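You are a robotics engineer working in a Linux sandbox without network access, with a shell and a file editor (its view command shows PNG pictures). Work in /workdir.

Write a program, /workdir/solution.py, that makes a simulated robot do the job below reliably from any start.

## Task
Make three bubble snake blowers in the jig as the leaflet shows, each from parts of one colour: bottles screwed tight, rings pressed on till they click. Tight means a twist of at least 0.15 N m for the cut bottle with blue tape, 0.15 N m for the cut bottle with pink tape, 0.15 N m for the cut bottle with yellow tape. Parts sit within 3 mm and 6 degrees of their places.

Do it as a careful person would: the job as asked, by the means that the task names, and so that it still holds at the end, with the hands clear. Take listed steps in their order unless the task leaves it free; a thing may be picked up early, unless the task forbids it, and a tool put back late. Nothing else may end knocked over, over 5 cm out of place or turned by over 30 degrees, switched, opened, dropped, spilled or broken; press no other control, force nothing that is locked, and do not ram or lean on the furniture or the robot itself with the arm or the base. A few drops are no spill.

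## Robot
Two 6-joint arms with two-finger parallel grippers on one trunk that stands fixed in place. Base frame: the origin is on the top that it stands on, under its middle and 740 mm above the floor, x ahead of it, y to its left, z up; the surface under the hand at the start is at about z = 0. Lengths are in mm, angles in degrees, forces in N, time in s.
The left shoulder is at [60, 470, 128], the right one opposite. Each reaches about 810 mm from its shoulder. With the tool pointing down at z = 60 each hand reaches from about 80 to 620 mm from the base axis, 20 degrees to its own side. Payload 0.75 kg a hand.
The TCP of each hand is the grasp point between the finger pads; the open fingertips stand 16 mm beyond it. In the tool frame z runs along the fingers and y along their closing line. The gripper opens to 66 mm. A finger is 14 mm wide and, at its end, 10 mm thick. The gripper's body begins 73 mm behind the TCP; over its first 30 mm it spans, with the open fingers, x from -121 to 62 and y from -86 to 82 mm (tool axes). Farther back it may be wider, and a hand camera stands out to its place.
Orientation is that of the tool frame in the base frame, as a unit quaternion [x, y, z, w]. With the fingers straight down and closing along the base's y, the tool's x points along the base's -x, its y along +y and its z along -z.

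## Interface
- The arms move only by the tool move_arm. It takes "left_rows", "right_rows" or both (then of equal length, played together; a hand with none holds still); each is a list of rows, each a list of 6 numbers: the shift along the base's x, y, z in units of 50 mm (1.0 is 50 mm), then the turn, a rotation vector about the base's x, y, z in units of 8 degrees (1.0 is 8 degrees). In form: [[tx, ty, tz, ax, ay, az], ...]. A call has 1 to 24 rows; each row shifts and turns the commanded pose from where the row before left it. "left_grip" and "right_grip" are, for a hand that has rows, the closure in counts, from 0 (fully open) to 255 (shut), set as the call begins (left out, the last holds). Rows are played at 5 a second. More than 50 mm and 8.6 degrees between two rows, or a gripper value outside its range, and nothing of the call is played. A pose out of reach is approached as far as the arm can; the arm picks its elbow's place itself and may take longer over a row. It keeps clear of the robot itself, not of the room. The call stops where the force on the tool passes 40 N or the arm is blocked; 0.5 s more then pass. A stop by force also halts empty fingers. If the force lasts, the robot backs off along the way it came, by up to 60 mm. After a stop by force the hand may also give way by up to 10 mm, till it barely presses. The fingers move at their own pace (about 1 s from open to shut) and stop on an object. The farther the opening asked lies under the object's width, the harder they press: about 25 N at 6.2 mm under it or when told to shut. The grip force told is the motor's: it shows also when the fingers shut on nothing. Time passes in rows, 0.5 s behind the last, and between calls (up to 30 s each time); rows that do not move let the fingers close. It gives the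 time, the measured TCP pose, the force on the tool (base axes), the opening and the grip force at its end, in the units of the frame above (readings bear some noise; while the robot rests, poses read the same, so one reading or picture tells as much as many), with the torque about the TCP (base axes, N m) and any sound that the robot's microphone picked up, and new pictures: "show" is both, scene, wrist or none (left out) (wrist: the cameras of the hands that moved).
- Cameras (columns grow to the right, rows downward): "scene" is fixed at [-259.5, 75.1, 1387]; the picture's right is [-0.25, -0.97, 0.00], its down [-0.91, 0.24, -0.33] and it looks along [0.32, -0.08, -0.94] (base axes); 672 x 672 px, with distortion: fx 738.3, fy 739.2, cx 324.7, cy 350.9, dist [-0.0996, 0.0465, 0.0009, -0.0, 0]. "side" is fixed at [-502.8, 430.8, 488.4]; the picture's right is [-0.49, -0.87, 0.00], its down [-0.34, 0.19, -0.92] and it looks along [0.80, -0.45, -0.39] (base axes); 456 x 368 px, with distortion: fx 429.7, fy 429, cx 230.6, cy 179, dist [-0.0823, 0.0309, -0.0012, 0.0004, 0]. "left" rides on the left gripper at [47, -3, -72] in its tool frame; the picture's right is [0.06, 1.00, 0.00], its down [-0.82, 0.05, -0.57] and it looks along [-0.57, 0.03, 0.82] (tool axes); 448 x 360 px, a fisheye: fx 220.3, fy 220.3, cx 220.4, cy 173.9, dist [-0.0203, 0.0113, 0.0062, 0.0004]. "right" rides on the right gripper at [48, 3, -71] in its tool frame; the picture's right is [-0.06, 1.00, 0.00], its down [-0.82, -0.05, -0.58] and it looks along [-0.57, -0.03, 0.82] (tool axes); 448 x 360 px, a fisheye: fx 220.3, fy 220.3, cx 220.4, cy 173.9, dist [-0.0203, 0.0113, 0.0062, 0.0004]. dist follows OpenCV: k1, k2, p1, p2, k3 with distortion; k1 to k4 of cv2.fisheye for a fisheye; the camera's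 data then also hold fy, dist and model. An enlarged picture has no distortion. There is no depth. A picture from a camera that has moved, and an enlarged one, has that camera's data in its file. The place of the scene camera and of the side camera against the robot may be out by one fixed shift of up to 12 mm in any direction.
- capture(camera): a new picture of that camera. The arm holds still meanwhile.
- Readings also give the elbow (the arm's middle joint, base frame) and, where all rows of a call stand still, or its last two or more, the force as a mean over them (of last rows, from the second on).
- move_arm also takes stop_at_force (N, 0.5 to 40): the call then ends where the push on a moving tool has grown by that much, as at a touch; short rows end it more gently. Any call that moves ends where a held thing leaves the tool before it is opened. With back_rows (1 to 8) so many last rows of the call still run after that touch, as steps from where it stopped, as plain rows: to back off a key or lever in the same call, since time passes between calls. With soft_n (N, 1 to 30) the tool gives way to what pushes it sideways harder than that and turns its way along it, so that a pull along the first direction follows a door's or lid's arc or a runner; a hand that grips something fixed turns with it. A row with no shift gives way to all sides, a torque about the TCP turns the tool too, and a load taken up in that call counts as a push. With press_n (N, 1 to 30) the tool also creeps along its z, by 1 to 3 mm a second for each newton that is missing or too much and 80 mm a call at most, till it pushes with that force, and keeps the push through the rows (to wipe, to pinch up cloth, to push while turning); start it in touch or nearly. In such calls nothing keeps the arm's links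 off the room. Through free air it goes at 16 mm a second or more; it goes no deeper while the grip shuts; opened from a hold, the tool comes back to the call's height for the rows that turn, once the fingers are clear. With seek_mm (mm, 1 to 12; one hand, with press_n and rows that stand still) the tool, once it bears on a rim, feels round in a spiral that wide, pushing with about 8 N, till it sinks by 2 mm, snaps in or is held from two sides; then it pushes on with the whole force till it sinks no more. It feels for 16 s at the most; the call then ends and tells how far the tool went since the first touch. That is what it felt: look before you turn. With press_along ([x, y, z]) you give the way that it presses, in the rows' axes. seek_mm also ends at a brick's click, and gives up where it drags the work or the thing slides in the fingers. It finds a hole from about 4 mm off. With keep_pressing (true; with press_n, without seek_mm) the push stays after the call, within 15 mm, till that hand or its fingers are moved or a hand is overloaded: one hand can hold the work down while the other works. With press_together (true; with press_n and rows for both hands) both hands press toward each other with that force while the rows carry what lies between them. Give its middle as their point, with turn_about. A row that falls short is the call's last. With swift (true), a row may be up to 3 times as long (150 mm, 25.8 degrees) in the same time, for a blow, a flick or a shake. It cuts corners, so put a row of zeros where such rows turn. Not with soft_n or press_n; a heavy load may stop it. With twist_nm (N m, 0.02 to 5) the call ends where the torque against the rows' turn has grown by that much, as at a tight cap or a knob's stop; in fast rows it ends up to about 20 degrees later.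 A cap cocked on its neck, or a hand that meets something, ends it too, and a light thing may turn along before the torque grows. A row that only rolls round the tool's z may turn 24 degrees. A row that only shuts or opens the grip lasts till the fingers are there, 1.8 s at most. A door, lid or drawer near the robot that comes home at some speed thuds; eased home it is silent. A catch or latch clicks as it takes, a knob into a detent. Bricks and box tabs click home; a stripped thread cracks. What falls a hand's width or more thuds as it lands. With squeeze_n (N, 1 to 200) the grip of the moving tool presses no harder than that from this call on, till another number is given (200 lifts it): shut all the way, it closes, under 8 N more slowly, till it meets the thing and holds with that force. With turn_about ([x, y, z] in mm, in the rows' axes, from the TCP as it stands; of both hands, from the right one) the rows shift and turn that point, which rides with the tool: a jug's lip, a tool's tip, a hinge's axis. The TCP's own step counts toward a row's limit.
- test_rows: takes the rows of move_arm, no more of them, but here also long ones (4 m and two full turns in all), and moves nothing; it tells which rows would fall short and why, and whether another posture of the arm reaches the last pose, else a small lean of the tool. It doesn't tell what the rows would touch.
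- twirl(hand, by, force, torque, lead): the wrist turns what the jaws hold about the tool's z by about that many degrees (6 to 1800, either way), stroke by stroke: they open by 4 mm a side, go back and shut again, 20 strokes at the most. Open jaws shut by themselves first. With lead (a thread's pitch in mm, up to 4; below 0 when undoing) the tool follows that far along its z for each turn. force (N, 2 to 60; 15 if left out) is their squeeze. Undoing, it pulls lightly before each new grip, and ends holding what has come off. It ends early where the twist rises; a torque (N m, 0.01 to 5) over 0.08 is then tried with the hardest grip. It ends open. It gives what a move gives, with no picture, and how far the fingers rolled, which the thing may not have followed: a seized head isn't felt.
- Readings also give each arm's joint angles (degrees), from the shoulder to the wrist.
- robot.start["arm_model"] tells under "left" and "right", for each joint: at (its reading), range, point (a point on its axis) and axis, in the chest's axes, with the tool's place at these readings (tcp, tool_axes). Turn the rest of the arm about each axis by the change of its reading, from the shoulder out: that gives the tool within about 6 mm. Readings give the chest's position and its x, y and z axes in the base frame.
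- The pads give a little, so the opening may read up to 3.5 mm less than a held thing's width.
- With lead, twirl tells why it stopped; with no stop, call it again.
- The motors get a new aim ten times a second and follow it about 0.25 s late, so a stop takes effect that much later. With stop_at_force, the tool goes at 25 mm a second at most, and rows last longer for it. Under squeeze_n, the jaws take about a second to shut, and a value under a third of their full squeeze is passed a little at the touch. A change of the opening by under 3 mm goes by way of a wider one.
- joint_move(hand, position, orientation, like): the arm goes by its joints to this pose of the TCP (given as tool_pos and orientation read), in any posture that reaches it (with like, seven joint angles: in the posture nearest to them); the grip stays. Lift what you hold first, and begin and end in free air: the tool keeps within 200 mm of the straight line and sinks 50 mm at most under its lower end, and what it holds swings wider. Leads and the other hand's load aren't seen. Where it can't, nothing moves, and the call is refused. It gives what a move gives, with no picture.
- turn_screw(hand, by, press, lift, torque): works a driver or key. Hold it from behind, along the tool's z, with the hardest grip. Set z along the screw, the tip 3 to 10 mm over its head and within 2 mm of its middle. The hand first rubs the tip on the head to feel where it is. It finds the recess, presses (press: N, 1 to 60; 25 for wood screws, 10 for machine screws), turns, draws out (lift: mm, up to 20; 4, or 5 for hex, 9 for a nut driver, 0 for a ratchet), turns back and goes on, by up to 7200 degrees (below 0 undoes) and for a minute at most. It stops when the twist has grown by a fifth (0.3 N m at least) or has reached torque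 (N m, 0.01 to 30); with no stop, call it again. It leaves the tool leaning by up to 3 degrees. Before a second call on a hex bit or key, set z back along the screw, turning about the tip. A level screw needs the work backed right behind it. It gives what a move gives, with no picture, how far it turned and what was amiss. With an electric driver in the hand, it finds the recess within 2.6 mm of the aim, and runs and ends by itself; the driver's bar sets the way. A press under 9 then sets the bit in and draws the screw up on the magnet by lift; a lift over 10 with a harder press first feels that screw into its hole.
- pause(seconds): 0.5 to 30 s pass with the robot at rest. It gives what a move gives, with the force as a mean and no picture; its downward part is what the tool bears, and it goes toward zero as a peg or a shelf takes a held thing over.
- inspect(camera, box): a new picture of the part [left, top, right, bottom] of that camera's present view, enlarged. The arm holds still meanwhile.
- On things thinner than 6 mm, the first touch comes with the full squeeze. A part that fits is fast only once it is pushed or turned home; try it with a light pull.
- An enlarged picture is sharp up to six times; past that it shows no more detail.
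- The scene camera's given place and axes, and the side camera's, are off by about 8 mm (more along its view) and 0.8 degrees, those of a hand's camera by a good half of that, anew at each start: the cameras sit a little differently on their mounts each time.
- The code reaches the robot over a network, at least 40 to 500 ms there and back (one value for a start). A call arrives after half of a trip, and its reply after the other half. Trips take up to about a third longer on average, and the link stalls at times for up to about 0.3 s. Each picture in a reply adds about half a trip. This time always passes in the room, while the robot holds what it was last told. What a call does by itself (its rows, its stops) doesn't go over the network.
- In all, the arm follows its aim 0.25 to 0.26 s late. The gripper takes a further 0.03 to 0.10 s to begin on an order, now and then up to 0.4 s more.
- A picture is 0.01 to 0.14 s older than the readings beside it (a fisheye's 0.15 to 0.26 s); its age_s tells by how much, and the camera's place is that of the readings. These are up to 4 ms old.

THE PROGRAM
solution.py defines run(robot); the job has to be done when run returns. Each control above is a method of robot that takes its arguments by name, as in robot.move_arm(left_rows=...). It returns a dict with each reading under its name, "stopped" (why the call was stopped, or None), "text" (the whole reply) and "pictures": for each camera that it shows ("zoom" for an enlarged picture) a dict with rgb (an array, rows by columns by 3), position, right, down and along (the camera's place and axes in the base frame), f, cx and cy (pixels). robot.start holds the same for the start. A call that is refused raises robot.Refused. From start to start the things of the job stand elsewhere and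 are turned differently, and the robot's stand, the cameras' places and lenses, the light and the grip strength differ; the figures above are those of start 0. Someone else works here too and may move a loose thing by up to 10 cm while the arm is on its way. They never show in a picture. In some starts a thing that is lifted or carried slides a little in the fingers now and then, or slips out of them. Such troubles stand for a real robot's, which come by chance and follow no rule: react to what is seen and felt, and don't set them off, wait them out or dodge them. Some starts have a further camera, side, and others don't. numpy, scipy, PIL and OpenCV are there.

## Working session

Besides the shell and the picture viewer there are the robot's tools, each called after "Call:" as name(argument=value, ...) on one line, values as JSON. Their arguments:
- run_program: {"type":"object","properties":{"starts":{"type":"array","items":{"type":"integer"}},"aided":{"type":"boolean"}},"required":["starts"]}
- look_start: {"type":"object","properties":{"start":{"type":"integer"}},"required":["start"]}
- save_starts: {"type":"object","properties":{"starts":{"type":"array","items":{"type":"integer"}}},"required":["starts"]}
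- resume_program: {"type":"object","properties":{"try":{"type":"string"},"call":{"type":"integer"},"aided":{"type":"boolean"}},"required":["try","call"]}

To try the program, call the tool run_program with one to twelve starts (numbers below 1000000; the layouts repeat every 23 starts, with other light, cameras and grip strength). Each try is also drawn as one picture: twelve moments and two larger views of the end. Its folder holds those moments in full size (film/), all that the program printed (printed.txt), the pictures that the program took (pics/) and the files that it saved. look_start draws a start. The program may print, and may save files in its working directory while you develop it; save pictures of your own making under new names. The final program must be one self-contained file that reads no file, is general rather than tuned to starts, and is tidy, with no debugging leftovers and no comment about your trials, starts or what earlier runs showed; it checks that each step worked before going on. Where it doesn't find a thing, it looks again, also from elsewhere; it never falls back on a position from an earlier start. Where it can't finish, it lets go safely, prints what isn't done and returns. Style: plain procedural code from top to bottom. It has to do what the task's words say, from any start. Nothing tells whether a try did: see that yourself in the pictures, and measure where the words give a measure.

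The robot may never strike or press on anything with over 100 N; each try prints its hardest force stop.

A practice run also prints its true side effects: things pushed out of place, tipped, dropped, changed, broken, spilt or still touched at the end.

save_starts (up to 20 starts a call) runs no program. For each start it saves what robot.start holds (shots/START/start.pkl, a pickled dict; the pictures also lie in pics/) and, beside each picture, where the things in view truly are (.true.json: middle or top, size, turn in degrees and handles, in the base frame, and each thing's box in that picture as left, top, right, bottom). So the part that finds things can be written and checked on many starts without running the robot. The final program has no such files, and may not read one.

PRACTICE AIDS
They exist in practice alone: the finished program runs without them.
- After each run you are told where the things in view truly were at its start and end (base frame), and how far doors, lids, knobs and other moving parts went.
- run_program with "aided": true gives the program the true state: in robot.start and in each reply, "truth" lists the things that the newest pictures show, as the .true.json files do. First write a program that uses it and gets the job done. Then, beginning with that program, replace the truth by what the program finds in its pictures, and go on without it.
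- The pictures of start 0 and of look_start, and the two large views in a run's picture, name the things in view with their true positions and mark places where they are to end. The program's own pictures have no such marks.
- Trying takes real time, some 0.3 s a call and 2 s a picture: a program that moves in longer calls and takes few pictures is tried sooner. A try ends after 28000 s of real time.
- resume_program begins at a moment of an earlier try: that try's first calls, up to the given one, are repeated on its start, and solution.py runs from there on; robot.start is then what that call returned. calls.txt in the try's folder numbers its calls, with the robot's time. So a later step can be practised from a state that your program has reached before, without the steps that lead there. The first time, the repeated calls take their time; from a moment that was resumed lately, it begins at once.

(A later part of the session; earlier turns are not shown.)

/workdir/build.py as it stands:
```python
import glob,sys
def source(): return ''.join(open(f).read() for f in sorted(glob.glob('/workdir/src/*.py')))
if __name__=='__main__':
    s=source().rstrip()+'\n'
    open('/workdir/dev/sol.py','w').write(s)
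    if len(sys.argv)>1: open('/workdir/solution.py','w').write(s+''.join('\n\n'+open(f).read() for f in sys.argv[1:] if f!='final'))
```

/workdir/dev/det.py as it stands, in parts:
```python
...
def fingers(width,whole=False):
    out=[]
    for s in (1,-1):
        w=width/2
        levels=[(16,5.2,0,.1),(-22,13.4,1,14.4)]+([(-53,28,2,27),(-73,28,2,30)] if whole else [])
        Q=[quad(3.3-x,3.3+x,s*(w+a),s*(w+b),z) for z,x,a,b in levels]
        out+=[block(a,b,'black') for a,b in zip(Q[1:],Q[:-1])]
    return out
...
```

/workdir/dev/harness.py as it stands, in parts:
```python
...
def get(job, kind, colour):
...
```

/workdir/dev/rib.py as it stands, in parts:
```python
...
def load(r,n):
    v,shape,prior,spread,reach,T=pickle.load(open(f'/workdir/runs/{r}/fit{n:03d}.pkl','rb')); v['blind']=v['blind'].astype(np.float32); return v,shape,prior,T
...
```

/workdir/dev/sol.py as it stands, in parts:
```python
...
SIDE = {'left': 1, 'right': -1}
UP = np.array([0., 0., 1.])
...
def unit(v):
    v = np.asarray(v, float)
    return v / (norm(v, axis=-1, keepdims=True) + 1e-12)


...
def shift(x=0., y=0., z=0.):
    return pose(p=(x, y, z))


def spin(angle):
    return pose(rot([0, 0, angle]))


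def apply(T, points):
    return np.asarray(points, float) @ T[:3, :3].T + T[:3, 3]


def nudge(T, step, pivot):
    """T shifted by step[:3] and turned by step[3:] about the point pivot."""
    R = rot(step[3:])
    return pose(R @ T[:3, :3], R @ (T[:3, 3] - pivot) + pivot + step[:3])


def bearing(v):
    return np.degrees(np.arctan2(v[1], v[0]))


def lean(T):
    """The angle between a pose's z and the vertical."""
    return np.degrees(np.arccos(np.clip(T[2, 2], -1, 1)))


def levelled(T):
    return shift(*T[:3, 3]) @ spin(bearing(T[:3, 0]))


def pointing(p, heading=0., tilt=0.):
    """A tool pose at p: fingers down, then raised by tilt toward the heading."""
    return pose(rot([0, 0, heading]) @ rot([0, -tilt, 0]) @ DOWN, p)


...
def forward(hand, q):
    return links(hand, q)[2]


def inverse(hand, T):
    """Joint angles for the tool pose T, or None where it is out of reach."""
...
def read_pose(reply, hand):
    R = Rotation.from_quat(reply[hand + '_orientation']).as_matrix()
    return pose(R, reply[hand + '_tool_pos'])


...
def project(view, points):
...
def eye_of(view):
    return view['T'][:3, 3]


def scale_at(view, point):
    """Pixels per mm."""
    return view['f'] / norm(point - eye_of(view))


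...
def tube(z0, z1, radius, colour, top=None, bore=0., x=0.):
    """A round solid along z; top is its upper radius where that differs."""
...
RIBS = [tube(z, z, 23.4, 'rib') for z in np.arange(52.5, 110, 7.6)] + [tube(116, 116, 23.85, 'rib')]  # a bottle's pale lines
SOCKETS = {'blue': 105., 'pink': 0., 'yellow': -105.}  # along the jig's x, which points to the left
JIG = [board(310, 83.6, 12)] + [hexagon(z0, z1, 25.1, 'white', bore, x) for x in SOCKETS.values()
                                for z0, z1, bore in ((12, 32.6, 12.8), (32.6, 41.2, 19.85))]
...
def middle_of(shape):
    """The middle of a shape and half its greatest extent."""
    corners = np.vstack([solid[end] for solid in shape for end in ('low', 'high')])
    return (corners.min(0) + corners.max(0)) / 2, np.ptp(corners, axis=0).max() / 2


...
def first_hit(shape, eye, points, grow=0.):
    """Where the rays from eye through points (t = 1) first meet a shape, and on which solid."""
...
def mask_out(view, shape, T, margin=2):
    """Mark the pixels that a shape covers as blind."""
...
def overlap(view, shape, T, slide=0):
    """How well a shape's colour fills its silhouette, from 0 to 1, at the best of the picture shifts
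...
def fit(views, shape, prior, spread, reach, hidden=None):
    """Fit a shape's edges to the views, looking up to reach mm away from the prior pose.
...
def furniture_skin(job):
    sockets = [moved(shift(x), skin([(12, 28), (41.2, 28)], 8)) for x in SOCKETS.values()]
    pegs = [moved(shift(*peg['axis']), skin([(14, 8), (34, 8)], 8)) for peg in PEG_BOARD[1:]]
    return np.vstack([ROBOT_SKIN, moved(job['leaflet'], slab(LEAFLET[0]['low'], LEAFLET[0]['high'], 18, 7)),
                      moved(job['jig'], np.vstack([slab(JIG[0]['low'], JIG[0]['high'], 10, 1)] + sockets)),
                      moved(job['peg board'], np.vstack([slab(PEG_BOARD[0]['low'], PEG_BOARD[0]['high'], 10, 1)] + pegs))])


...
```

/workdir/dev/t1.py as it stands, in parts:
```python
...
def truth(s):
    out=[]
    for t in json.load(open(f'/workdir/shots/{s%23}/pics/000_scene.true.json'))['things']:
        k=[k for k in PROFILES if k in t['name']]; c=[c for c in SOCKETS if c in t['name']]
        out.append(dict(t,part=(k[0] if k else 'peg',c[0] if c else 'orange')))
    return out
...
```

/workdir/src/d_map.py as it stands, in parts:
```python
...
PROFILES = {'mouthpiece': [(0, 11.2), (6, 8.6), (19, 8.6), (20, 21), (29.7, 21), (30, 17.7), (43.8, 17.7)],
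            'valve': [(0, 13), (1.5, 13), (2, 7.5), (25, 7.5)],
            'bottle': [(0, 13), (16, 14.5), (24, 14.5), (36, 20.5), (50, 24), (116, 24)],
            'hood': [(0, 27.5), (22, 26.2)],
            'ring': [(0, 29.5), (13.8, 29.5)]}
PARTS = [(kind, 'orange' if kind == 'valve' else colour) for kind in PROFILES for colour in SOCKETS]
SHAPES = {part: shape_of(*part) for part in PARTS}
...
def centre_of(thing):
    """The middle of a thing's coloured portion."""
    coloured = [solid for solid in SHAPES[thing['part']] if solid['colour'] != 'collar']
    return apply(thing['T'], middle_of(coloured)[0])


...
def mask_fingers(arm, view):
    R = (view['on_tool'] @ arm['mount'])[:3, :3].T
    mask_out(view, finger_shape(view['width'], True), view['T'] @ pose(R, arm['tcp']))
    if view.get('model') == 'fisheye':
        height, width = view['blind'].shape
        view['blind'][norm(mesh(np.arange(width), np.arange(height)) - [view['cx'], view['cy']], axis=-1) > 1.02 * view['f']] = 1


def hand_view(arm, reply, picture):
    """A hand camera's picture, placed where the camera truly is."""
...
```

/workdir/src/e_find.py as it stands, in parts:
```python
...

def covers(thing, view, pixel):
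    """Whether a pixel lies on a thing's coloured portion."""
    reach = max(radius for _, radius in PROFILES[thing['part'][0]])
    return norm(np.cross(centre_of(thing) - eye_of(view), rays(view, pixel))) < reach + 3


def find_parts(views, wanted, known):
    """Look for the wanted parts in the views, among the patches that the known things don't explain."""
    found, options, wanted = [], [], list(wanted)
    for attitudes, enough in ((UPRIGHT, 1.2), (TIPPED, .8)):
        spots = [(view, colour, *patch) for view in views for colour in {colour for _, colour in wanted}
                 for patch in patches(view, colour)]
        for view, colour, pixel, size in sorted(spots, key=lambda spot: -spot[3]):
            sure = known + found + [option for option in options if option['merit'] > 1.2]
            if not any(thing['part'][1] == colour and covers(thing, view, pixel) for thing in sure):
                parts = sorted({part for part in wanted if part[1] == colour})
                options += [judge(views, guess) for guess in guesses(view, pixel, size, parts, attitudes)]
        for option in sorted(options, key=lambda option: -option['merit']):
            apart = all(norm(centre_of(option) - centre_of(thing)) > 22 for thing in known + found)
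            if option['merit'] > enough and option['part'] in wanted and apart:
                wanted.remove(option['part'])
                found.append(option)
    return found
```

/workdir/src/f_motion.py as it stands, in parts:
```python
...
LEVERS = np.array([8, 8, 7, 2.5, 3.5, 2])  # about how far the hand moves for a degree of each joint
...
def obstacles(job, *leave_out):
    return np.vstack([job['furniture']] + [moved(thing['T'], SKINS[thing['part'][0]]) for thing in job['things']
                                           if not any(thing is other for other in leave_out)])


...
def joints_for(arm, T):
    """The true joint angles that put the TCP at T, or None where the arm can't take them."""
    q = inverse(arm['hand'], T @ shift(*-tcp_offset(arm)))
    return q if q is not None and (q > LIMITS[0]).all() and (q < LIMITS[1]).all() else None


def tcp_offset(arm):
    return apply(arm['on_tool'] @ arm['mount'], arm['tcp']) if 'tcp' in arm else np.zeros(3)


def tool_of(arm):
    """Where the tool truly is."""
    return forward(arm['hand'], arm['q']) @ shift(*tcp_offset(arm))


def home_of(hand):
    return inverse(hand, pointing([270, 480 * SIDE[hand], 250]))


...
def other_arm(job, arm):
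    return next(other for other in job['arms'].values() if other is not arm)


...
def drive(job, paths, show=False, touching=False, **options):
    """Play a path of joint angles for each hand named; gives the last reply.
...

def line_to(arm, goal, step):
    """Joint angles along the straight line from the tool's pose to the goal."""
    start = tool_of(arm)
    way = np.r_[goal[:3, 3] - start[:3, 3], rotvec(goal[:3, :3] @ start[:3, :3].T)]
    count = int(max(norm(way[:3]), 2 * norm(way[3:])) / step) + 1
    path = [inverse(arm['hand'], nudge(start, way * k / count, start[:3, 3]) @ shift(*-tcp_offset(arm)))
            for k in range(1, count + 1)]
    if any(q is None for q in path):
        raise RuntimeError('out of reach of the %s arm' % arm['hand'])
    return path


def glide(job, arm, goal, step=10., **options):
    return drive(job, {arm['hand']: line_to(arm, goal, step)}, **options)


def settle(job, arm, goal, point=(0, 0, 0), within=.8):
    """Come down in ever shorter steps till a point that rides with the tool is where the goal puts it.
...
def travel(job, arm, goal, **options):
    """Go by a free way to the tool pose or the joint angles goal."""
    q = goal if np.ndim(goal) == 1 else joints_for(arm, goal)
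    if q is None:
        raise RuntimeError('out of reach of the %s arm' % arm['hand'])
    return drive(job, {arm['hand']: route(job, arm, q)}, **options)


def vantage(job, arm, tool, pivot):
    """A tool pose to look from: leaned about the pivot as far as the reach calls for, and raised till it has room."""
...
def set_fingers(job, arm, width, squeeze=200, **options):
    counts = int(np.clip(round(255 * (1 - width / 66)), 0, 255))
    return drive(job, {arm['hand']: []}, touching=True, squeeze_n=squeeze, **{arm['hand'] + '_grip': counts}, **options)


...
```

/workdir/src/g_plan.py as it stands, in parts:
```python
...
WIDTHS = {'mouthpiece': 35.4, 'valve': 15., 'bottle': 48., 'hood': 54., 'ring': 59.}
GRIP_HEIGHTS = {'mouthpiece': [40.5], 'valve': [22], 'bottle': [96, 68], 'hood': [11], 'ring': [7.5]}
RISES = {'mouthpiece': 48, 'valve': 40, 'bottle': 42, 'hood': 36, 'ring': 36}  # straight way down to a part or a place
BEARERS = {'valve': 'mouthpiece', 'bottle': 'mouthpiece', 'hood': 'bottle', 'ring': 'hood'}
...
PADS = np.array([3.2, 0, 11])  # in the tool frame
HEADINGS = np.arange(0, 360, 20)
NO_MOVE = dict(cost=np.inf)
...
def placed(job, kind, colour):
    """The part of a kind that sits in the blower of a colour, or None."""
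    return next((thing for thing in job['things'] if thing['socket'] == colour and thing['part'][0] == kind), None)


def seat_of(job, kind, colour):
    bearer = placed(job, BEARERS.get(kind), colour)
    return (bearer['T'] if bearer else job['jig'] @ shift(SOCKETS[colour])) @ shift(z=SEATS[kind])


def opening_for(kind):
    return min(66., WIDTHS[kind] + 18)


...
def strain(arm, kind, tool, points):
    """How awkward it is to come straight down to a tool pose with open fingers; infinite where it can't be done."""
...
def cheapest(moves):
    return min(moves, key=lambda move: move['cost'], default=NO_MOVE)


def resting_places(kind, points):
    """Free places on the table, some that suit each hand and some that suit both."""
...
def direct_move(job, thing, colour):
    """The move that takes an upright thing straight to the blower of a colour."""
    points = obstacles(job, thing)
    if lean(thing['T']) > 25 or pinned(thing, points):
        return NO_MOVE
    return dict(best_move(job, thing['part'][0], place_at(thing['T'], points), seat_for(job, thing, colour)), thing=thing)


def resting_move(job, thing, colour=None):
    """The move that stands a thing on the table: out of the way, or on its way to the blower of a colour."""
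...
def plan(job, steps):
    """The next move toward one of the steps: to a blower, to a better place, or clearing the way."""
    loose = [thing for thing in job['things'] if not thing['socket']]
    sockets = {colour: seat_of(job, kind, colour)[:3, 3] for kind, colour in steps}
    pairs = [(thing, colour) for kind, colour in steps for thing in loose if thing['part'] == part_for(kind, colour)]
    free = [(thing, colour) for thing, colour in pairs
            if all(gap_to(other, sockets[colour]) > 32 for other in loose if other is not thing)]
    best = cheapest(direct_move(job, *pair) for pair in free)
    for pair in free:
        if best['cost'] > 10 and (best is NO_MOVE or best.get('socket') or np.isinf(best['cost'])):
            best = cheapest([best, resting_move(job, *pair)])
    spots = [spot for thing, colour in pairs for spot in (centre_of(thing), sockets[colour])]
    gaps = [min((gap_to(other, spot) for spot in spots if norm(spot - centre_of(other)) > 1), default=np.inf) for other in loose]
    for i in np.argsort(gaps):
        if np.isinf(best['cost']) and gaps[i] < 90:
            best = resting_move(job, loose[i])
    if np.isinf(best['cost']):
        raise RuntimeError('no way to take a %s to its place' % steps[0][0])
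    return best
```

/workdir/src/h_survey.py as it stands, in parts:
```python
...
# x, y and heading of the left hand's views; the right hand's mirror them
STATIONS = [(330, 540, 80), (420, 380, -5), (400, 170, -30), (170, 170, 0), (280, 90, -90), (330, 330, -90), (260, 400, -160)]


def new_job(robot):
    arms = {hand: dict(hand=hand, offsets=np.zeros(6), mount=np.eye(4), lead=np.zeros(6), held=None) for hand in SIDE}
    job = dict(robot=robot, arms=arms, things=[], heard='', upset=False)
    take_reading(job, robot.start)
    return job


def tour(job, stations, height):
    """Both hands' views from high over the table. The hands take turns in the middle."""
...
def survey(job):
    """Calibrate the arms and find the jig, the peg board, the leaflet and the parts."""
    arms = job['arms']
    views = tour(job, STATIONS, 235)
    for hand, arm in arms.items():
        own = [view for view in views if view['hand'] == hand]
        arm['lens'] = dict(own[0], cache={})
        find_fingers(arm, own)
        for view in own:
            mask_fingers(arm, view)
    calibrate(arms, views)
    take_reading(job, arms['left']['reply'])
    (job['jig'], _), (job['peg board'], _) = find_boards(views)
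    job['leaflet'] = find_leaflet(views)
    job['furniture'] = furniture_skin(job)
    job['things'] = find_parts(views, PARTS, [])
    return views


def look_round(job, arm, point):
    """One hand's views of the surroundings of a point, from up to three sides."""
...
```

```bash
cd /workdir && python3 - <<'E'
def sub(path,a,b):
    s=open(path).read(); assert s.count(a)==1,(path,a,s.count(a)); open(path,'w').write(s.replace(a,b))
h='src/h_survey.py'
sub(h,'''(260, 400, -160)]
''','''(260, 400, -160)]
OTHER_STATIONS = [(400, 480, 30), (380, 260, 50), (330, 130, 10), (200, 130, -45), (380, 150, -135), (240, 270, -60), (300, 520, 140)]
''')
s=open(h).read()
s+='''def go_home(job):
    for arm in sorted(job['arms'].values(), key=lambda arm: norm((arm['q'] - home_of(arm['hand'])) * LEVERS), reverse=True):
        send_home(job, arm)


def send_home(job, arm):
    if norm((arm['q'] - home_of(arm['hand'])) * LEVERS) > 60:
        travel(job, arm, home_of(arm['hand']))


def forget(job, thing):
    job['things'] = [other for other in job['things'] if other is not thing]


def missing(job):
    parts = list(PARTS)
    for thing in job['things']:
        parts.remove(thing['part'])
    return parts


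def search(job):
    """Look for the parts whose places aren't known: near where one was lost, then all over the table.

    After a fall or a bump, all loose parts are looked for anew."""
    if job['lost'] and not job['upset']:
        job['things'] += find_parts(look_round(job, *job['lost']), missing(job), job['things'])
    views = []
    for stations in (STATIONS, OTHER_STATIONS):
        if missing(job) or job['upset']:
            go_home(job)
            views += tour(job, stations, 235)
            fitted = [thing for thing in job['things'] if thing['socket']]
            job.update(things=fitted, upset=False)
            job['things'] = fitted + find_parts(views, missing(job), fitted)
    job['lost'] = None


'''
s=s.replace("heard='', upset=False)","heard='', upset=False, lost=None)")
s=s.replace('''    job['things'] = find_parts(views, PARTS, [])
    return views
''','''    job['things'] = find_parts(views, PARTS, [])
    if missing(job):
        job['things'] = find_parts(views + tour(job, OTHER_STATIONS, 235), PARTS, [])
''')
open(h,'w').write(s)
E
cat > src/i_skills.py <<'E'
# ---------------------------------------------------------------- looking closely

def camera_of(arm):
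    return forward(arm['hand'], arm['q']) @ arm['on_tool'] @ arm['mount']


def zoom(job, arm, point, radius):
    """The hand camera's enlarged view of what lies within radius of a point."""
    lens = dict(arm['lens'], T=camera_of(arm))
    size = np.array(lens['blind'].shape[::-1])
    half = np.clip(radius * scale_at(lens, point), 35, size.min() / 2 - 1)
    centre = np.clip(project(lens, point), half, size - 1 - half)
    reply = job['robot'].inspect(camera=arm['hand'], box=[int(edge) for edge in np.r_[centre - half, centre + half]])
    view = hand_view(arm, arm['reply'], reply['pictures']['zoom'])
    arm['on_tool'] = view['on_tool']
    mask_fingers(arm, view)
    return view


def behind(solids):
    """A test for points that any of the (shape, pose) pairs hides."""
    def hidden(view, X):
        hits = [first_hit(shape, apply(inv(T), eye_of(view)), apply(inv(T), X), -.3)[0] for shape, T in solids]
        return np.min(hits, axis=0) < .99
    return hidden


def socket_shape(colour):
    return [solid for solid in JIG[1:] if abs(solid['low'][:, 0].mean() - SOCKETS[colour]) < 1]


def behind_blower(job, thing):
    """A test for the points of a fitted part that its socket or the other parts of its blower hide."""
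    return behind([(socket_shape(thing['socket']), job['jig'])] +
                  [(SHAPES[other['part']], other['T']) for other in job['things']
                   if other['socket'] == thing['socket'] and other is not thing and other['part'][0] != 'bottle'])


def outline_of(thing):
    """Solids that hold a whole thing."""
    kind = thing['part'][0]
    return [tube(50, 116, 24, ''), tube(0, 50, 14, '', top=24)] if kind == 'bottle' else SHAPES[thing['part']]


def refit(job, arm, thing, spread, reach, hidden=None):
    """Measure a thing's pose again from close by; False if it isn't there."""
    shape, ribbed = SHAPES[thing['part']], thing['part'][0] == 'bottle'
    middle, extent = (UP * 85, 30) if ribbed else middle_of(shape)
    view = zoom(job, arm, apply(thing['T'], middle), 1.1 * extent + reach + 4)
    if arm['held'] and arm['held'] is not thing:
        mask_out(view, outline_of(arm['held']), arm['held']['T'], 3)
    T, support = fit([view], shape + RIBS * ribbed, thing['T'], spread, reach, hidden)
    if overlap(view, shape, T)[0] + support < .65:
        return False
    thing['T'] = T
    return True


def measure_in_hand(job, arm):
    """Find how the held part lies in the fingers."""
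    thing, pads = arm['held'], apply(tool_of(arm), [[0, 24, 8], [0, -24, 8]])

    def dented(_, X):
        return norm(X[:, None] - pads, axis=-1).min(1) < 24

    hidden = dented if thing['part'][0] == 'bottle' else None
    if not (holding(arm) and refit(job, arm, thing, [2, 2, 2, 1, 1, 3], 5, hidden)):
        raise RuntimeError('the %s has slipped in the fingers' % name_of(thing))
    arm['grip'] = inv(tool_of(arm)) @ thing['T']


# ---------------------------------------------------------------- picking up and putting down

SQUEEZES = {'mouthpiece': 20, 'valve': 12, 'bottle': 10, 'hood': 12, 'ring': 20}
ENTRIES = {'mouthpiece': 25, 'valve': 19, 'bottle': 29, 'hood': 25, 'ring': 16}  # how far above its seat a part is free


def name_of(thing):
    return '%s %s' % thing['part'][::-1]


def holding(arm):
    return arm['held'] is not None and -7 < arm['width'] - WIDTHS[arm['held']['part'][0]] < 2.5


def lose(job, arm, thing):
    """Note that a thing's place is no longer known."""
    forget(job, thing)
    job['lost'] = arm, centre_of(thing)


def pick(job, move):
    """Look at a thing from just above and lift it; False if it has shifted so far that the move needs new thought."""
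    arm, thing = move['arm'], move['thing']
    kind, planned = thing['part'][0], thing['T']
    send_home(job, other_arm(job, arm))
    set_fingers(job, arm, opening_for(kind))
    travel(job, arm, shift(z=RISES[kind]) @ planned @ move['grasp'])
    slack = .3 if lean(planned) < 1e-3 else 3
    if not refit(job, arm, thing, [5, 5, 2, slack, slack, 5 if slack < 1 else 3], 7):
        lose(job, arm, thing)
        raise RuntimeError('the %s is not where it was' % name_of(thing))
    tool = thing['T'] @ move['grasp']
    if norm(centre_of(thing) - centre_of(dict(thing, T=planned))) > 8:
        thing['T'] = tidied(thing['part'][0], thing['T'])
        return False
    settle(job, arm, shift(z=RISES[kind] - 12) @ tool, within=3)
    settle(job, arm, tool, within=1.3)
    arm.update(held=thing, grip=inv(tool_of(arm)) @ thing['T'])
    if norm(tool_of(arm)[:3, 3] - tool[:3, 3]) > 5:
        raise RuntimeError('the fingers did not get down round the %s' % name_of(thing))
    set_fingers(job, arm, 0, SQUEEZES[kind])
    if not holding(arm):
        raise RuntimeError('the fingers did not close on the %s' % name_of(thing))
    glide(job, arm, shift(z=RISES[kind]) @ tool, 8)
    return True


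def let_go(job, arm):
    """Ease off, open the fingers and lift the hand."""
    kind = arm['held']['part'][0]
    drive(job, {arm['hand']: [arm['q']]}, touching=True)
    arm['held'], tool = None, tool_of(arm)
    set_fingers(job, arm, min(66, max(WIDTHS[kind], arm['width']) + 12))
    glide(job, arm, shift(z=RISES[kind]) @ tool, 8)


def bring_over(job, arm, seat, height):
    """Measure the held part over its seat, and hold it at a height above it."""
    kind = arm['held']['part'][0]
    travel(job, arm, shift(z=RISES[kind] - 2) @ seat @ inv(arm['grip']))
    measure_in_hand(job, arm)
    settle(job, arm, shift(z=height) @ seat @ inv(arm['grip']), arm['grip'][:3, 3])


def lower(job, arm, seat, height):
    """Aim the held part at a height over its seat; gives the height it has got to."""
    glide(job, arm, shift(z=height) @ seat @ inv(arm['grip']), 3, touching=True)
    return arm['held']['T'][2, 3] - seat[2, 3]


def stands_at(job, arm, thing, seat):
    """Look whether a thing that was let go of is at its seat."""
    thing['T'] = seat
    if not refit(job, arm, thing, [3, 3, 3, 2, 2, 4], 6, behind_blower(job, thing) if thing['socket'] else None):
        lose(job, arm, thing)
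        return False
    middle = centre_of(dict(thing, T=seat))
    miss = norm(np.cross(centre_of(thing) - middle, unit(middle - camera_of(arm)[:3, 3])))
    upright = lean(thing['T']) < 5
    thing['T'] = tidied(thing['part'][0], thing['T'])
    return upright and miss < 3.5


def set_down(job, arm, place):
    """Stand the held part on the table."""
    thing = arm['held']
    bring_over(job, arm, place, 10)
    for height in (3, -3):
        lower(job, arm, place, height)
    place = levelled(thing['T'])
    place[2, 3] = 0
    let_go(job, arm)
    stands_at(job, arm, thing, place)


# ---------------------------------------------------------------- screwing a bottle in

ROLL = 140  # how far the wrist rolls to either side
PRESS = dict(press_n=4, press_along=[0, 0, -1])  # keeps the mouthpiece down in its socket


def roll_left(hand, q):
    """How far the wrist can still roll clockwise."""
    return ROLL + SIDE[hand] * q[5]


def twist_of(arm):
    """The torque against a clockwise turn of the hand."""
    return -read_pose(arm['reply'], arm['hand'])[:3, 2] @ arm['reply'][arm['hand'] + '_ft_torque']


def upright_at(arm, point, angle=0.):
    """The pose of the upright hand with its pads at a point, turned clockwise by an angle."""
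    return pointing(point, bearing(-tool_of(arm)[:3, 0]) - angle) @ shift(*-PADS)


def turn(job, arm, seat, angle, step, **options):
    """Turn the hand clockwise about the axis of a seat, at its present height."""
    point = np.r_[seat[:2, 3], apply(tool_of(arm), PADS)[2]]
    angles = np.linspace(0, angle, int(np.ceil(abs(angle) / step)) + 1)[1:]
    return drive(job, {arm['hand']: [reaching(arm, upright_at(arm, point, a)) for a in angles]}, **options)


def open_wide(job, arm):
    """Opening ends the push of a pressing hand, and with it the aim's lead."""
    arm['held'] = None
    set_fingers(job, arm, 62)
    arm['lead'] = np.zeros(6)


def wind_back(job, arm, bottle, seat):
    """Take a new grip on the bottle with the wrist at the start of its roll."""
    point = apply(seat, UP * (GRIP_HEIGHTS['bottle'][0] + 2))
    open_wide(job, arm)
    glide(job, arm, upright_at(arm, point + 12 * UP))
    turn(job, arm, seat, roll_left(arm['hand'], arm['q']) - 2 * ROLL, 8)
    settle(job, arm, upright_at(arm, point), within=1.5)
    arm.update(held=bottle, grip=inv(tool_of(arm)) @ seat)
    set_fingers(job, arm, 0, SQUEEZES['bottle'])
    if not holding(arm):
        raise RuntimeError('the fingers did not close on the %s' % name_of(bottle))


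def tighten(job, arm, seat):
    """Turn on in small steps; True once the twist has twice been well over what is asked.

    The light squeeze lets the fingers slip before the thread would strip."""
    twists = [0.]
    while len(twists) < 9 and roll_left(arm['hand'], arm['q']) > -14:
        turn(job, arm, seat, 2, 1, **PRESS)
        twists.append(twist_of(arm))
        if min(twists[-2:]) > .2:
            return True
    return False


def screw(job, arm, seat):
    """Turn the held bottle down its thread, stroke by stroke, till it is tight."""
    bottle, turned = arm['held'], 0.
    for _ in range(30):
        if roll_left(arm['hand'], arm['q']) < 12:
            wind_back(job, arm, bottle, seat)
        before = roll_left(arm['hand'], arm['q'])
        reply = turn(job, arm, seat, min(before, 100), 5, twist_nm=.2, **PRESS)
        tight = (reply['stopped'] or twist_of(arm) > .15) and tighten(job, arm, seat)
        turned += before - roll_left(arm['hand'], arm['q'])
        if tight or turned > 1400:
            break
    print('%s: turned by %.0f degrees, to a twist of %.2f N m' % (name_of(bottle), turned, twist_of(arm)))
    return bool(tight)


# ---------------------------------------------------------------- fitting a part

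def sight_seat(job, arm, colour, goal):
    """Look past the held part at what it goes onto; gives its seat."""
    held = arm['held']
    kind = held['part'][0]
    bearer = placed(job, BEARERS.get(kind), colour)
    tool = goal @ inv(arm['grip'])
    aside = unit(tool[:3, 0] * [1, 1, 0]) * {'valve': 20, 'mouthpiece': 30}.get(kind, 42)
    travel(job, arm, vantage(job, arm, shift(*UP * (ENTRIES[kind] + 30) - aside) @ tool, goal[:3, 3]))
    if not bearer:
        view = zoom(job, arm, goal[:3, 3] + UP * 20, 42)
        mask_out(view, outline_of(held), held['T'], 3)
        jig, _ = fit([view], socket_shape(colour), job['jig'], [3, 3, 2, .2, .2, .4], 5)
        return jig @ inv(job['jig']) @ goal
    if not refit(job, arm, bearer, [3, 3, 2, .3, .3, 3], 5, behind_blower(job, bearer)):
        raise RuntimeError('the %s is not to be seen in the jig' % name_of(bearer))
    bearer['T'] = levelled(bearer['T'])
    return shift(*seat_of(job, kind, colour)[:3, 3] - goal[:3, 3]) @ goal


def push_home(job, arm, seat):
    """Lower the held part onto its seat; gives whether it went home."""
    kind = arm['held']['part'][0]
    if kind == 'mouthpiece':
        lower(job, arm, seat, 11)
        return lower(job, arm, seat, -3) < 4 or lower(job, arm, seat, -8) < 4
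    if kind == 'valve':
        return lower(job, arm, seat, 2) < 5 or lower(job, arm, seat, -2) < 5
    if kind == 'bottle':
        lower(job, arm, seat, 12)
        return lower(job, arm, seat, 3) < 9.5 or lower(job, arm, seat, -2) < 9.5
    if kind == 'hood':
        lower(job, arm, seat, 12)
        return lower(job, arm, seat, 0) < 5 or lower(job, arm, seat, -5) < 5
    job['heard'] = ''
    for height in (6, 0, -4, -9, -16):
        lower(job, arm, seat, height)
        if 'snap' in job['heard'] or 'click' in job['heard']:
            return True
    return False


def install(job, move):
    """Fit the held part to its blower, and check it."""
    arm, thing, colour, goal = move['arm'], move['thing'], move['socket'], move['goal']
    kind = thing['part'][0]
    if kind == 'bottle':
        goal = goal @ spin(2 * ROLL - roll_left(arm['hand'], reaching(arm, goal @ move['grasp'])))
    for _ in range(3):
        seat = sight_seat(job, arm, colour, goal)
        bring_over(job, arm, seat, ENTRIES[kind])
        if push_home(job, arm, seat) and (kind != 'bottle' or screw(job, arm, seat)):
            break
        glide(job, arm, shift(z=RISES[kind]) @ seat @ inv(arm['grip']), 6)
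    else:
        raise RuntimeError('the %s does not go home' % name_of(thing))
    thing['socket'] = colour
    if kind == 'bottle':
        open_wide(job, arm)
        glide(job, arm, upright_at(arm, apply(seat, UP * 150)), 8)
    else:
        let_go(job, arm)
    if not stands_at(job, arm, thing, seat):
        print('the %s does not sit right' % name_of(thing))


E
cat > src/j_job.py <<'E'
# ---------------------------------------------------------------- the job

def put_away(job, arm):
    """Stand the held part at the free place that suits its grip best."""
    kind, points = arm['held']['part'][0], obstacles(job, arm['held'])
    places = [place['T'] @ spin(heading) for place in resting_places(kind, points) for heading in HEADINGS]
    set_down(job, arm, min(places, key=lambda T: strain(arm, kind, T @ inv(arm['grip']), points)))


def recover(job):
    """Free the hands after a mishap, and find out where things are now."""
    for arm in job['arms'].values():
        thing = arm['held']
        if holding(arm):
            put_away(job, arm)
        elif thing:
            lose(job, arm, thing)
            let_go(job, arm)
    if missing(job) or job['upset']:
        search(job)


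def open_steps(job, colours):
    """The steps of the leaflet's earliest stage that is not done for all these colours."""
    stages = ([(kind, colour) for colour in colours if not placed(job, kind, colour)] for kind in PROFILES)
    return next(filter(None, stages), [])


def run(robot):
    job = new_job(robot)
    survey(job)
    mishaps = 0
    while open_steps(job, SOCKETS) and mishaps < 8:
        try:
            recover(job)
            move = plan(job, open_steps(job, SOCKETS))
            if not pick(job, move):
                continue
            if move['socket']:
                install(job, move)
            else:
                set_down(job, move['arm'], move['goal'])
        except RuntimeError as trouble:
            print(trouble)
            mishaps += 1
    go_home(job)
    undone = ['%s %s' % (colour, kind) for kind in PROFILES for colour in SOCKETS if not placed(job, kind, colour)]
    print('Not done: ' + ', '.join(undone) if undone else 'All three blowers are assembled.')
E
python3 - <<'E'
def sub(path,a,b):
    s=open(path).read(); assert s.count(a)==1,(path,a,s.count(a)); open(path,'w').write(s.replace(a,b))
f='/workdir/src/f_motion.py'
sub(f,'''def line_to(arm, goal, step):''','''def reaching(arm, T):
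    """The joint angles for a tool pose that is at most a little outside the planned range."""
    q = inverse(arm['hand'], T @ shift(*-tcp_offset(arm)))
    if q is None:
        raise RuntimeError('out of reach of the %s arm' % arm['hand'])
    return q


def line_to(arm, goal, step):''')
sub(f,'''    path = [inverse(arm['hand'], nudge(start, way * k / count, start[:3, 3]) @ shift(*-tcp_offset(arm)))
            for k in range(1, count + 1)]
    if any(q is None for q in path):
        raise RuntimeError('out of reach of the %s arm' % arm['hand'])
    return path
''','''    return [reaching(arm, nudge(start, way * k / count, start[:3, 3])) for k in range(1, count + 1)]
''')
sub(f,'''    q = goal if np.ndim(goal) == 1 else joints_for(arm, goal)
    if q is None:
        raise RuntimeError('out of reach of the %s arm' % arm['hand'])
''','''    q = goal if np.ndim(goal) == 1 else reaching(arm, goal)
''')
sub('/workdir/src/e_find.py','''def covers(thing, view, pixel):''','''def tidied(kind, T):
    """A pose levelled where it is nearly upright, and else turned about its z till its y is level."""
    return levelled(T) if lean(T) < 6 else T @ spin(bearing(T[2, :3]))


def covers(thing, view, pixel):''')
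sub('/workdir/src/e_find.py',"found.append(option)","found.append(dict(option, T=tidied(option['T'])))")
sub('/workdir/src/e_find.py',"def tidied(kind, T):","def tidied(T):")
s=open('/workdir/src/i_skills.py').read().replace("tidied(thing['part'][0], thing['T'])","tidied(thing['T'])"); open('/workdir/src/i_skills.py','w').write(s)
E
python3 build.py; cat dev/t3.py; ls tmp | head -50; python3 -c "
import json;print(json.dumps(json.load(open('shots/1/pics/000_scene.true.json')))[:2500])"
```

```text
from t1 import *
import sol
def wire(v,shape,T,col=(0,255,0),im=None):
    im=v['rgb'].copy() if im is None else im
    P=visible_edges(shape,apply(inv(T),eye_of(v)),max(1,5/scale_at(v,T[:3,3])))[0]
    for p in project(v,apply(T,P)): 
        if np.abs(p).max()<2000: cv2.circle(im,(int(p[0]*4),int(p[1]*4)),2,col,-1,cv2.LINE_AA,2)
    return im
if __name__=='__main__':
  for s in map(int,sys.argv[1:]):
    log,arms,views=pickle.load(open(f'/workdir/tmp/prep{s}.pkl','rb'))
    t0=time.time(); (J,sj),(B,sb)=find_boards(views); t1=time.time(); L=find_leaflet(views); t2=time.time()
    t=[t for t in truth(s) if t['part'][0]=='peg'][0]
    d=lambda T: np.r_[T[:2,3],bearing(T[:3,0])]
    L2=fit(views,LEAFLET,L,[4,4,3,.1,3,1.5],5)[0]
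    print(s,'%.1f %.1f'%(t1-t0,t2-t1),'jig',d(J),'%.2f'%sj,'peg err',d(B)-[*t['centre'][:2],t['yaw']+180],'%.2f'%sb,'leaf',d(L),rotvec(L2[:3,:3])[1].round(1),L2[2,3].round(1),flush=True)
    pickle.dump((J,B,L),open(f'/workdir/tmp/furn{s}.pkl','wb'))
    v=max(views,key=lambda v:shown(v,project(v,apply(L,np.random.rand(200,3)*[100,420,200]-[0,210,0]))).sum())
    im=wire(v,LEAFLET,L); wire(v,JIG,J,im=im); wire(v,PEG_BOARD,B,im=im); cv2.imwrite(f'/workdir/tmp/f{s}.png',im[...,::-1])
a.png
cal0.pkl
cal12.pkl
cal8.pkl
f1.png
f11.png
f13.png
f15.png
f19.png
f20.png
f21.png
f3.png
f4.png
f6.png
f7.png
f9.png
found1.pkl
found11.pkl
found13.pkl
found15.pkl
found19.pkl
found20.pkl
found21.pkl
found3.pkl
found4.pkl
found6.pkl
found7.pkl
found9.pkl
furn1.pkl
furn11.pkl
furn13.pkl
furn15.pkl
furn19.pkl
furn20.pkl
furn21.pkl
furn3.pkl
furn4.pkl
furn6.pkl
furn7.pkl
furn9.pkl
o0
o1
o12
o2
o8
prep1.pkl
prep11.pkl
prep13.pkl
prep15.pkl
prep19.pkl
{"time_s": 0.0, "things": [{"name": "blue mouthpiece", "centre": [175.0, 54.0, 22.0], "size": [38.0, 44.0, 44.0], "yaw": -105.0, "tilt": 0, "foot_top_z": [0.0, 44.0], "box": [195, 398, 221, 427]}, {"name": "one-way valve", "centre": [254.0, 256.0, 13.0], "size": [26.0, 26.0, 26.0], "yaw": 152.0, "tilt": 0, "foot_top_z": [0.0, 26.0], "box": [159, 292, 175, 309]}, {"name": "blue terry hood", "centre": [154.0, -590.0, 11.0], "size": [56.0, 56.0, 22.0], "yaw": -116.0, "tilt": 0, "foot_top_z": [0.0, 23.0]}, {"name": "pink mouthpiece", "centre": [580.0, 142.0, 22.0], "size": [38.0, 44.0, 44.0], "yaw": -65.0, "tilt": 0, "foot_top_z": [0.0, 44.0], "box": [350, 203, 364, 230]}, {"name": "one-way valve", "centre": [40.0, 110.0, 13.0], "size": [26.0, 26.0, 26.0], "yaw": -29.0, "tilt": 0, "foot_top_z": [0.0, 26.0], "box": [115, 442, 132, 458]}, {"name": "pink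 terry hood", "centre": [446.0, -18.0, 11.0], "size": [56.0, 56.0, 22.0], "yaw": 158.0, "tilt": 0, "foot_top_z": [0.0, 23.0], "box": [345, 315, 379, 351]}, {"name": "yellow mouthpiece", "centre": [225.0, -140.0, 22.0], "size": [38.0, 44.0, 44.0], "yaw": 5.0, "tilt": 0, "foot_top_z": [0.0, 44.0], "box": [304, 465, 332, 493]}, {"name": "one-way valve", "centre": [371.0, -5.0, 13.0], "size": [26.0, 26.0, 26.0], "yaw": -8.0, "tilt": 0, "foot_top_z": [0.0, 26.0], "box": [317, 351, 332, 368]}, {"name": "yellow terry hood", "centre": [147.0, -236.0, 11.0], "size": [56.0, 56.0, 22.0], "yaw": 60.0, "tilt": 0, "foot_top_z": [0.0, 23.0], "box": [306, 544, 344, 583]}, {"name": "cut bottle with blue tape", "centre": [390.0, -295.0, 30.0], "size": [48.0, 48.0, 116.0], "yaw": 103.0, "tilt": 72, "foot_top_z": [-15.0, 75.0], "box": [428, 456, 508, 491]}, {"name": "blue clamp ring", "centre": [442.0, -455.0, 7.0], "size": [59.0, 59.0, 14.0], "yaw": -112.0, "tilt": 0, "foot_top_z": [0.0, 14.0], "box": [545, 508, 580, 548]}, {"name": "cut bottle with pink tape", "centre": [451.0, 361.0, 58.0], "size": [48.0, 48.0, 116.0], "yaw": -32.0, "tilt": 0, "foot_top_z": [0.0, 116.0], "box": [189, 143, 224, 200]}, {"name": "pink clamp ring", "centre": [428.0, -336.0, 7.0], "size": [59.0, 59.0, 14.0], "yaw": -100.0, "tilt": 0, "foot_top_z": [0.0, 14.0], "box": [482, 460, 522, 500]}, {"name": "cut bottle with yellow tape", "centre": [259.0, 333.0, 58.0], "size": [48.0, 48.0, 116.0], "yaw": 0.0, "tilt": 0, "foot_top_z": [0.0, 116.0], "box": [109, 238, 149, 278]}, {"name": "yellow clamp ring", "centre": [397.0, -207.0, 7.0], "size": [59.0, 59.0, 14
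```

```bash
cd /workdir && python3 - <<'E'
def sub(path,a,b):
    s=open(path).read(); assert s.count(a)==1,(path,a,s.count(a)); open(path,'w').write(s.replace(a,b))
sub('/workdir/src/e_find.py','''    """A pose levelled where it is nearly upright, and else turned about its z till its y is level."""
    return levelled(T) if lean(T) < 6 else T @ spin(bearing(T[2, :3]))''','''    """A pose, levelled where it is nearly upright."""
    return levelled(T) if lean(T) < 6 else T''')
sub('/workdir/src/g_plan.py','''    best = cheapest(direct_move(job, *pair) for pair in free)
    for pair in free:
        if best['cost'] > 10 and (best is NO_MOVE or best.get('socket') or np.isinf(best['cost'])):
            best = cheapest([best, resting_move(job, *pair)])
''','''    best = cheapest(direct_move(job, *pair) for pair in free)
    for pair in free:
        if best['cost'] > 10:
            best = cheapest([best, resting_move(job, *pair)])
            if not best.get('socket') and best['cost'] < 25:
                break
''')
E
python3 build.py; cat > dev/t4.py <<'E'
from t1 import *
import sol
for s in map(int,sys.argv[1:]):
    log,arms,views=pickle.load(open(f'/workdir/tmp/prep{s}.pkl','rb'))
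    J,B,L=pickle.load(open(f'/workdir/tmp/furn{s}.pkl','rb'))
    things=[dict(t,socket=None,T=tidied(t['T'])) for t in pickle.load(open(f'/workdir/tmp/found{s}.pkl','rb'))]
    job={'arms':arms,'things':things,'jig':J,'peg board':B,'leaflet':L}; job['furniture']=furniture_skin(job)
    for t in truth(s):
        if t['part'][0]!='peg' and t['part'] in missing(job) and t['part'][0]!='valve':
            things.append(dict(part=t['part'],socket=None,T=shift(*t['centre'][:2],t['foot_top_z'][0]))); print('added',t['part'],t['tilt'])
    for h,a in arms.items(): a.update(q=home_of(h),held=None,width=66)
    out=[]; t0=time.time()
    for k in range(30):
        steps=open_steps(job,SOCKETS)
        if not steps: break
        try: m=plan(job,steps)
        except RuntimeError as e: out.append('FAIL %s %s'%(e,[(t['part'],t['T'][:3,3],round(lean(t['T']))) for t in things if t['part'][0]==steps[0][0] and not t['socket']])); break
        t=m['thing']; tool=t['T']@m['grasp']
        out.append('%s%s%s:%.0f%s'%(t['part'][0][0],t['part'][1][0],m['arm']['hand'][0].upper(),m['cost'],'' if m['socket'] else '(rest lean%.0f tilt%.0f/%.0f %s->%s)'%(lean(t['T']),180-lean(tool),180-lean(m['goal']@m['grasp']),t['T'][:2,3].round(),m['goal'][:2,3])))
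        t.update(T=m['goal'],socket=m['socket'])
    print(s,'%.0fs'%(time.time()-t0),' '.join(out),flush=True)
E
cd dev; export OMP_NUM_THREADS=1; (python3 t4.py 1 3 4 6 7 9 > ../tmp/o0 2>&1 &  python3 t4.py 11 13 15 19 20 21 > ../tmp/o1 2>&1; wait); cat ../tmp/o0 ../tmp/o1
```

```text
added ('hood', 'blue') 0
1 60s myR:3 mbR:3 mpL:6 voL:2 voR:2 voL:4 bbR:10(rest lean72 tilt43/30 [ 360. -252.]->[150.   0.]) bbL:2 bpL:6(rest lean0 tilt0/0 [457. 364.]->[150.   0.]) bpR:2 byL:6(rest lean0 tilt0/0 [265. 334.]->[150.   0.]) byR:2 hyR:2 hpR:3 hbR:3 ryR:3 rpR:3 rbR:4
3 61s mbL:3 mpL:4 myL:7 voL:2 voR:2 voL:3 bbL:12(rest lean90 tilt30/60 [209. 180.]->[405. 420.]) bbL:2 bpL:6(rest lean0 tilt0/0 [345. 361.]->[210. -30.]) bpR:2 byL:12(rest lean90 tilt45/45 [363. 250.]->[210. -30.]) byR:2 hpR:2 hyR:2 hbR:3 rpR:3 ryR:3 rbR:4
4 42s mbL:3 mpL:3 myL:5 voL:2 voL:2 voL:4 bbL:2 bpL:2 byL:6(rest lean0 tilt0/0 [386.  94.]->[150.   0.]) byR:2 hyR:2 hpR:3 hbL:5 ryR:3 rpR:3 rbL:3
6 43s mbL:3 myL:7(rest lean0 tilt0/0 [549. 230.]->[165.   0.]) myR:3 bpR:2(rest lean0 tilt0/0 [322. -91.]->[ 255. -300.]) mpL:4 voL:2 voL:3 voR:3 bpR:2 bbL:3 byL:6(rest lean0 tilt0/0 [127. 180.]->[150.   0.]) byR:2 hpR:2 hyR:2 hbR:4 rpR:2 ryR:3 rbR:3
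7 47s mpL:3 mbL:3 myR:4 voL:2 voL:2 voL:4 bpL:2 bbR:6(rest lean0 tilt0/0 [ 443. -136.]->[135.  45.]) bbL:2 byL:15(rest lean91 tilt16/75 [277. 232.]->[ 300. -210.]) byR:2 hpL:3 hyR:3 hbR:5 ryR:3 rpR:4 rbR:6
9 21s mbL:3 mpR:3 myL:10 voL:2 voR:2 bpR:2(rest lean0 tilt0/0 [363. -39.]->[150.   0.]) hpR:2(rest lean0 tilt0/0 [ 218. -157.]->[ 435. -420.]) FAIL no way to take a valve to its place [(('valve', 'orange'), array([581.2, 150.3,  -2.2]), 0)]
added ('bottle', 'blue') 0
11 63s mbL:3 myL:7(rest lean0 tilt0/0 [243. 404.]->[210.   0.]) myR:3 bbR:2(rest lean0 tilt0/0 [269. -41.]->[ 120. -105.]) mpL:4 voL:2 voL:2 voL:4 bpR:3 bbR:6(rest lean0 tilt0/0 [ 120. -105.]->[210.  15.]) bbL:2 byL:6(rest lean0 tilt0/0 [468. 341.]->[210.  15.]) byR:2 hpR:3 hyR:3 hbL:5 ryR:2 rpR:3 rbR:7
13 42s mbL:3 mpL:6 myL:8(rest lean0 tilt15/15 [545. 196.]->[150.   0.]) myR:3 voR:2 voR:3 voL:5 bbR:2 byL:6(rest lean0 tilt0/0 [153. 207.]->[150.   0.]) byR:2 hpR:2(rest lean0 tilt0/0 [ 211. -117.]->[ 120. -120.]) FAIL no way to take a bottle to its place [(('bottle', 'pink'), array([392.6,  22.5,  23.3]), 89)]
added ('bottle', 'pink') 0
15 36s mbL:3 myL:6 bbL:2(rest lean0 tilt0/0 [321.  43.]->[135.  75.]) mpL:3 voL:2 voL:2 voL:4 bbL:2 bpL:2 byL:15(rest lean90 tilt48/45 [313. 298.]->[120. -75.]) byR:2 hyR:2 hpR:3 hbR:5 ryR:3 rpR:4 rbR:8
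added ('bottle', 'pink') 0
19 41s mbL:3 mpL:3 myL:4 voL:2 voL:2 voL:3 bpL:2 bbL:11(rest lean47 tilt2/45 [447. 240.]->[165. 135.]) bbL:2 byL:6(rest lean0 tilt0/0 [487. 480.]->[195.  45.]) byR:2 hbL:2 hyR:2 hpR:3 ryR:3 rpR:4 rbL:5
20 49s mpL:3 mbL:3 myL:5 voL:2 voL:2 voL:5 bpL:2 bbL:13(rest lean93 tilt33/60 [151. 201.]->[135.  75.]) bbL:2 byL:6(rest lean0 tilt0/0 [484. 440.]->[120.   0.]) byR:2 hbL:2 hyR:2 hpR:2 ryR:3 rpR:3 rbR:7
added ('hood', 'pink') 0
21 54s mbR:3 myR:3 mpL:5 voL:2 voR:3 voR:3 bbL:12(rest lean93 tilt48/45 [312. 375.]->[165. 135.]) bbL:2 bpL:6(rest lean0 tilt0/0 [490. 236.]->[150.   0.]) bpR:2 byL:7(rest lean0 tilt15/15 [437.  58.]->[150.   0.]) byR:2 hyR:2 hpR:3 hbR:3 ryR:3 rpR:3 rbR:5
```

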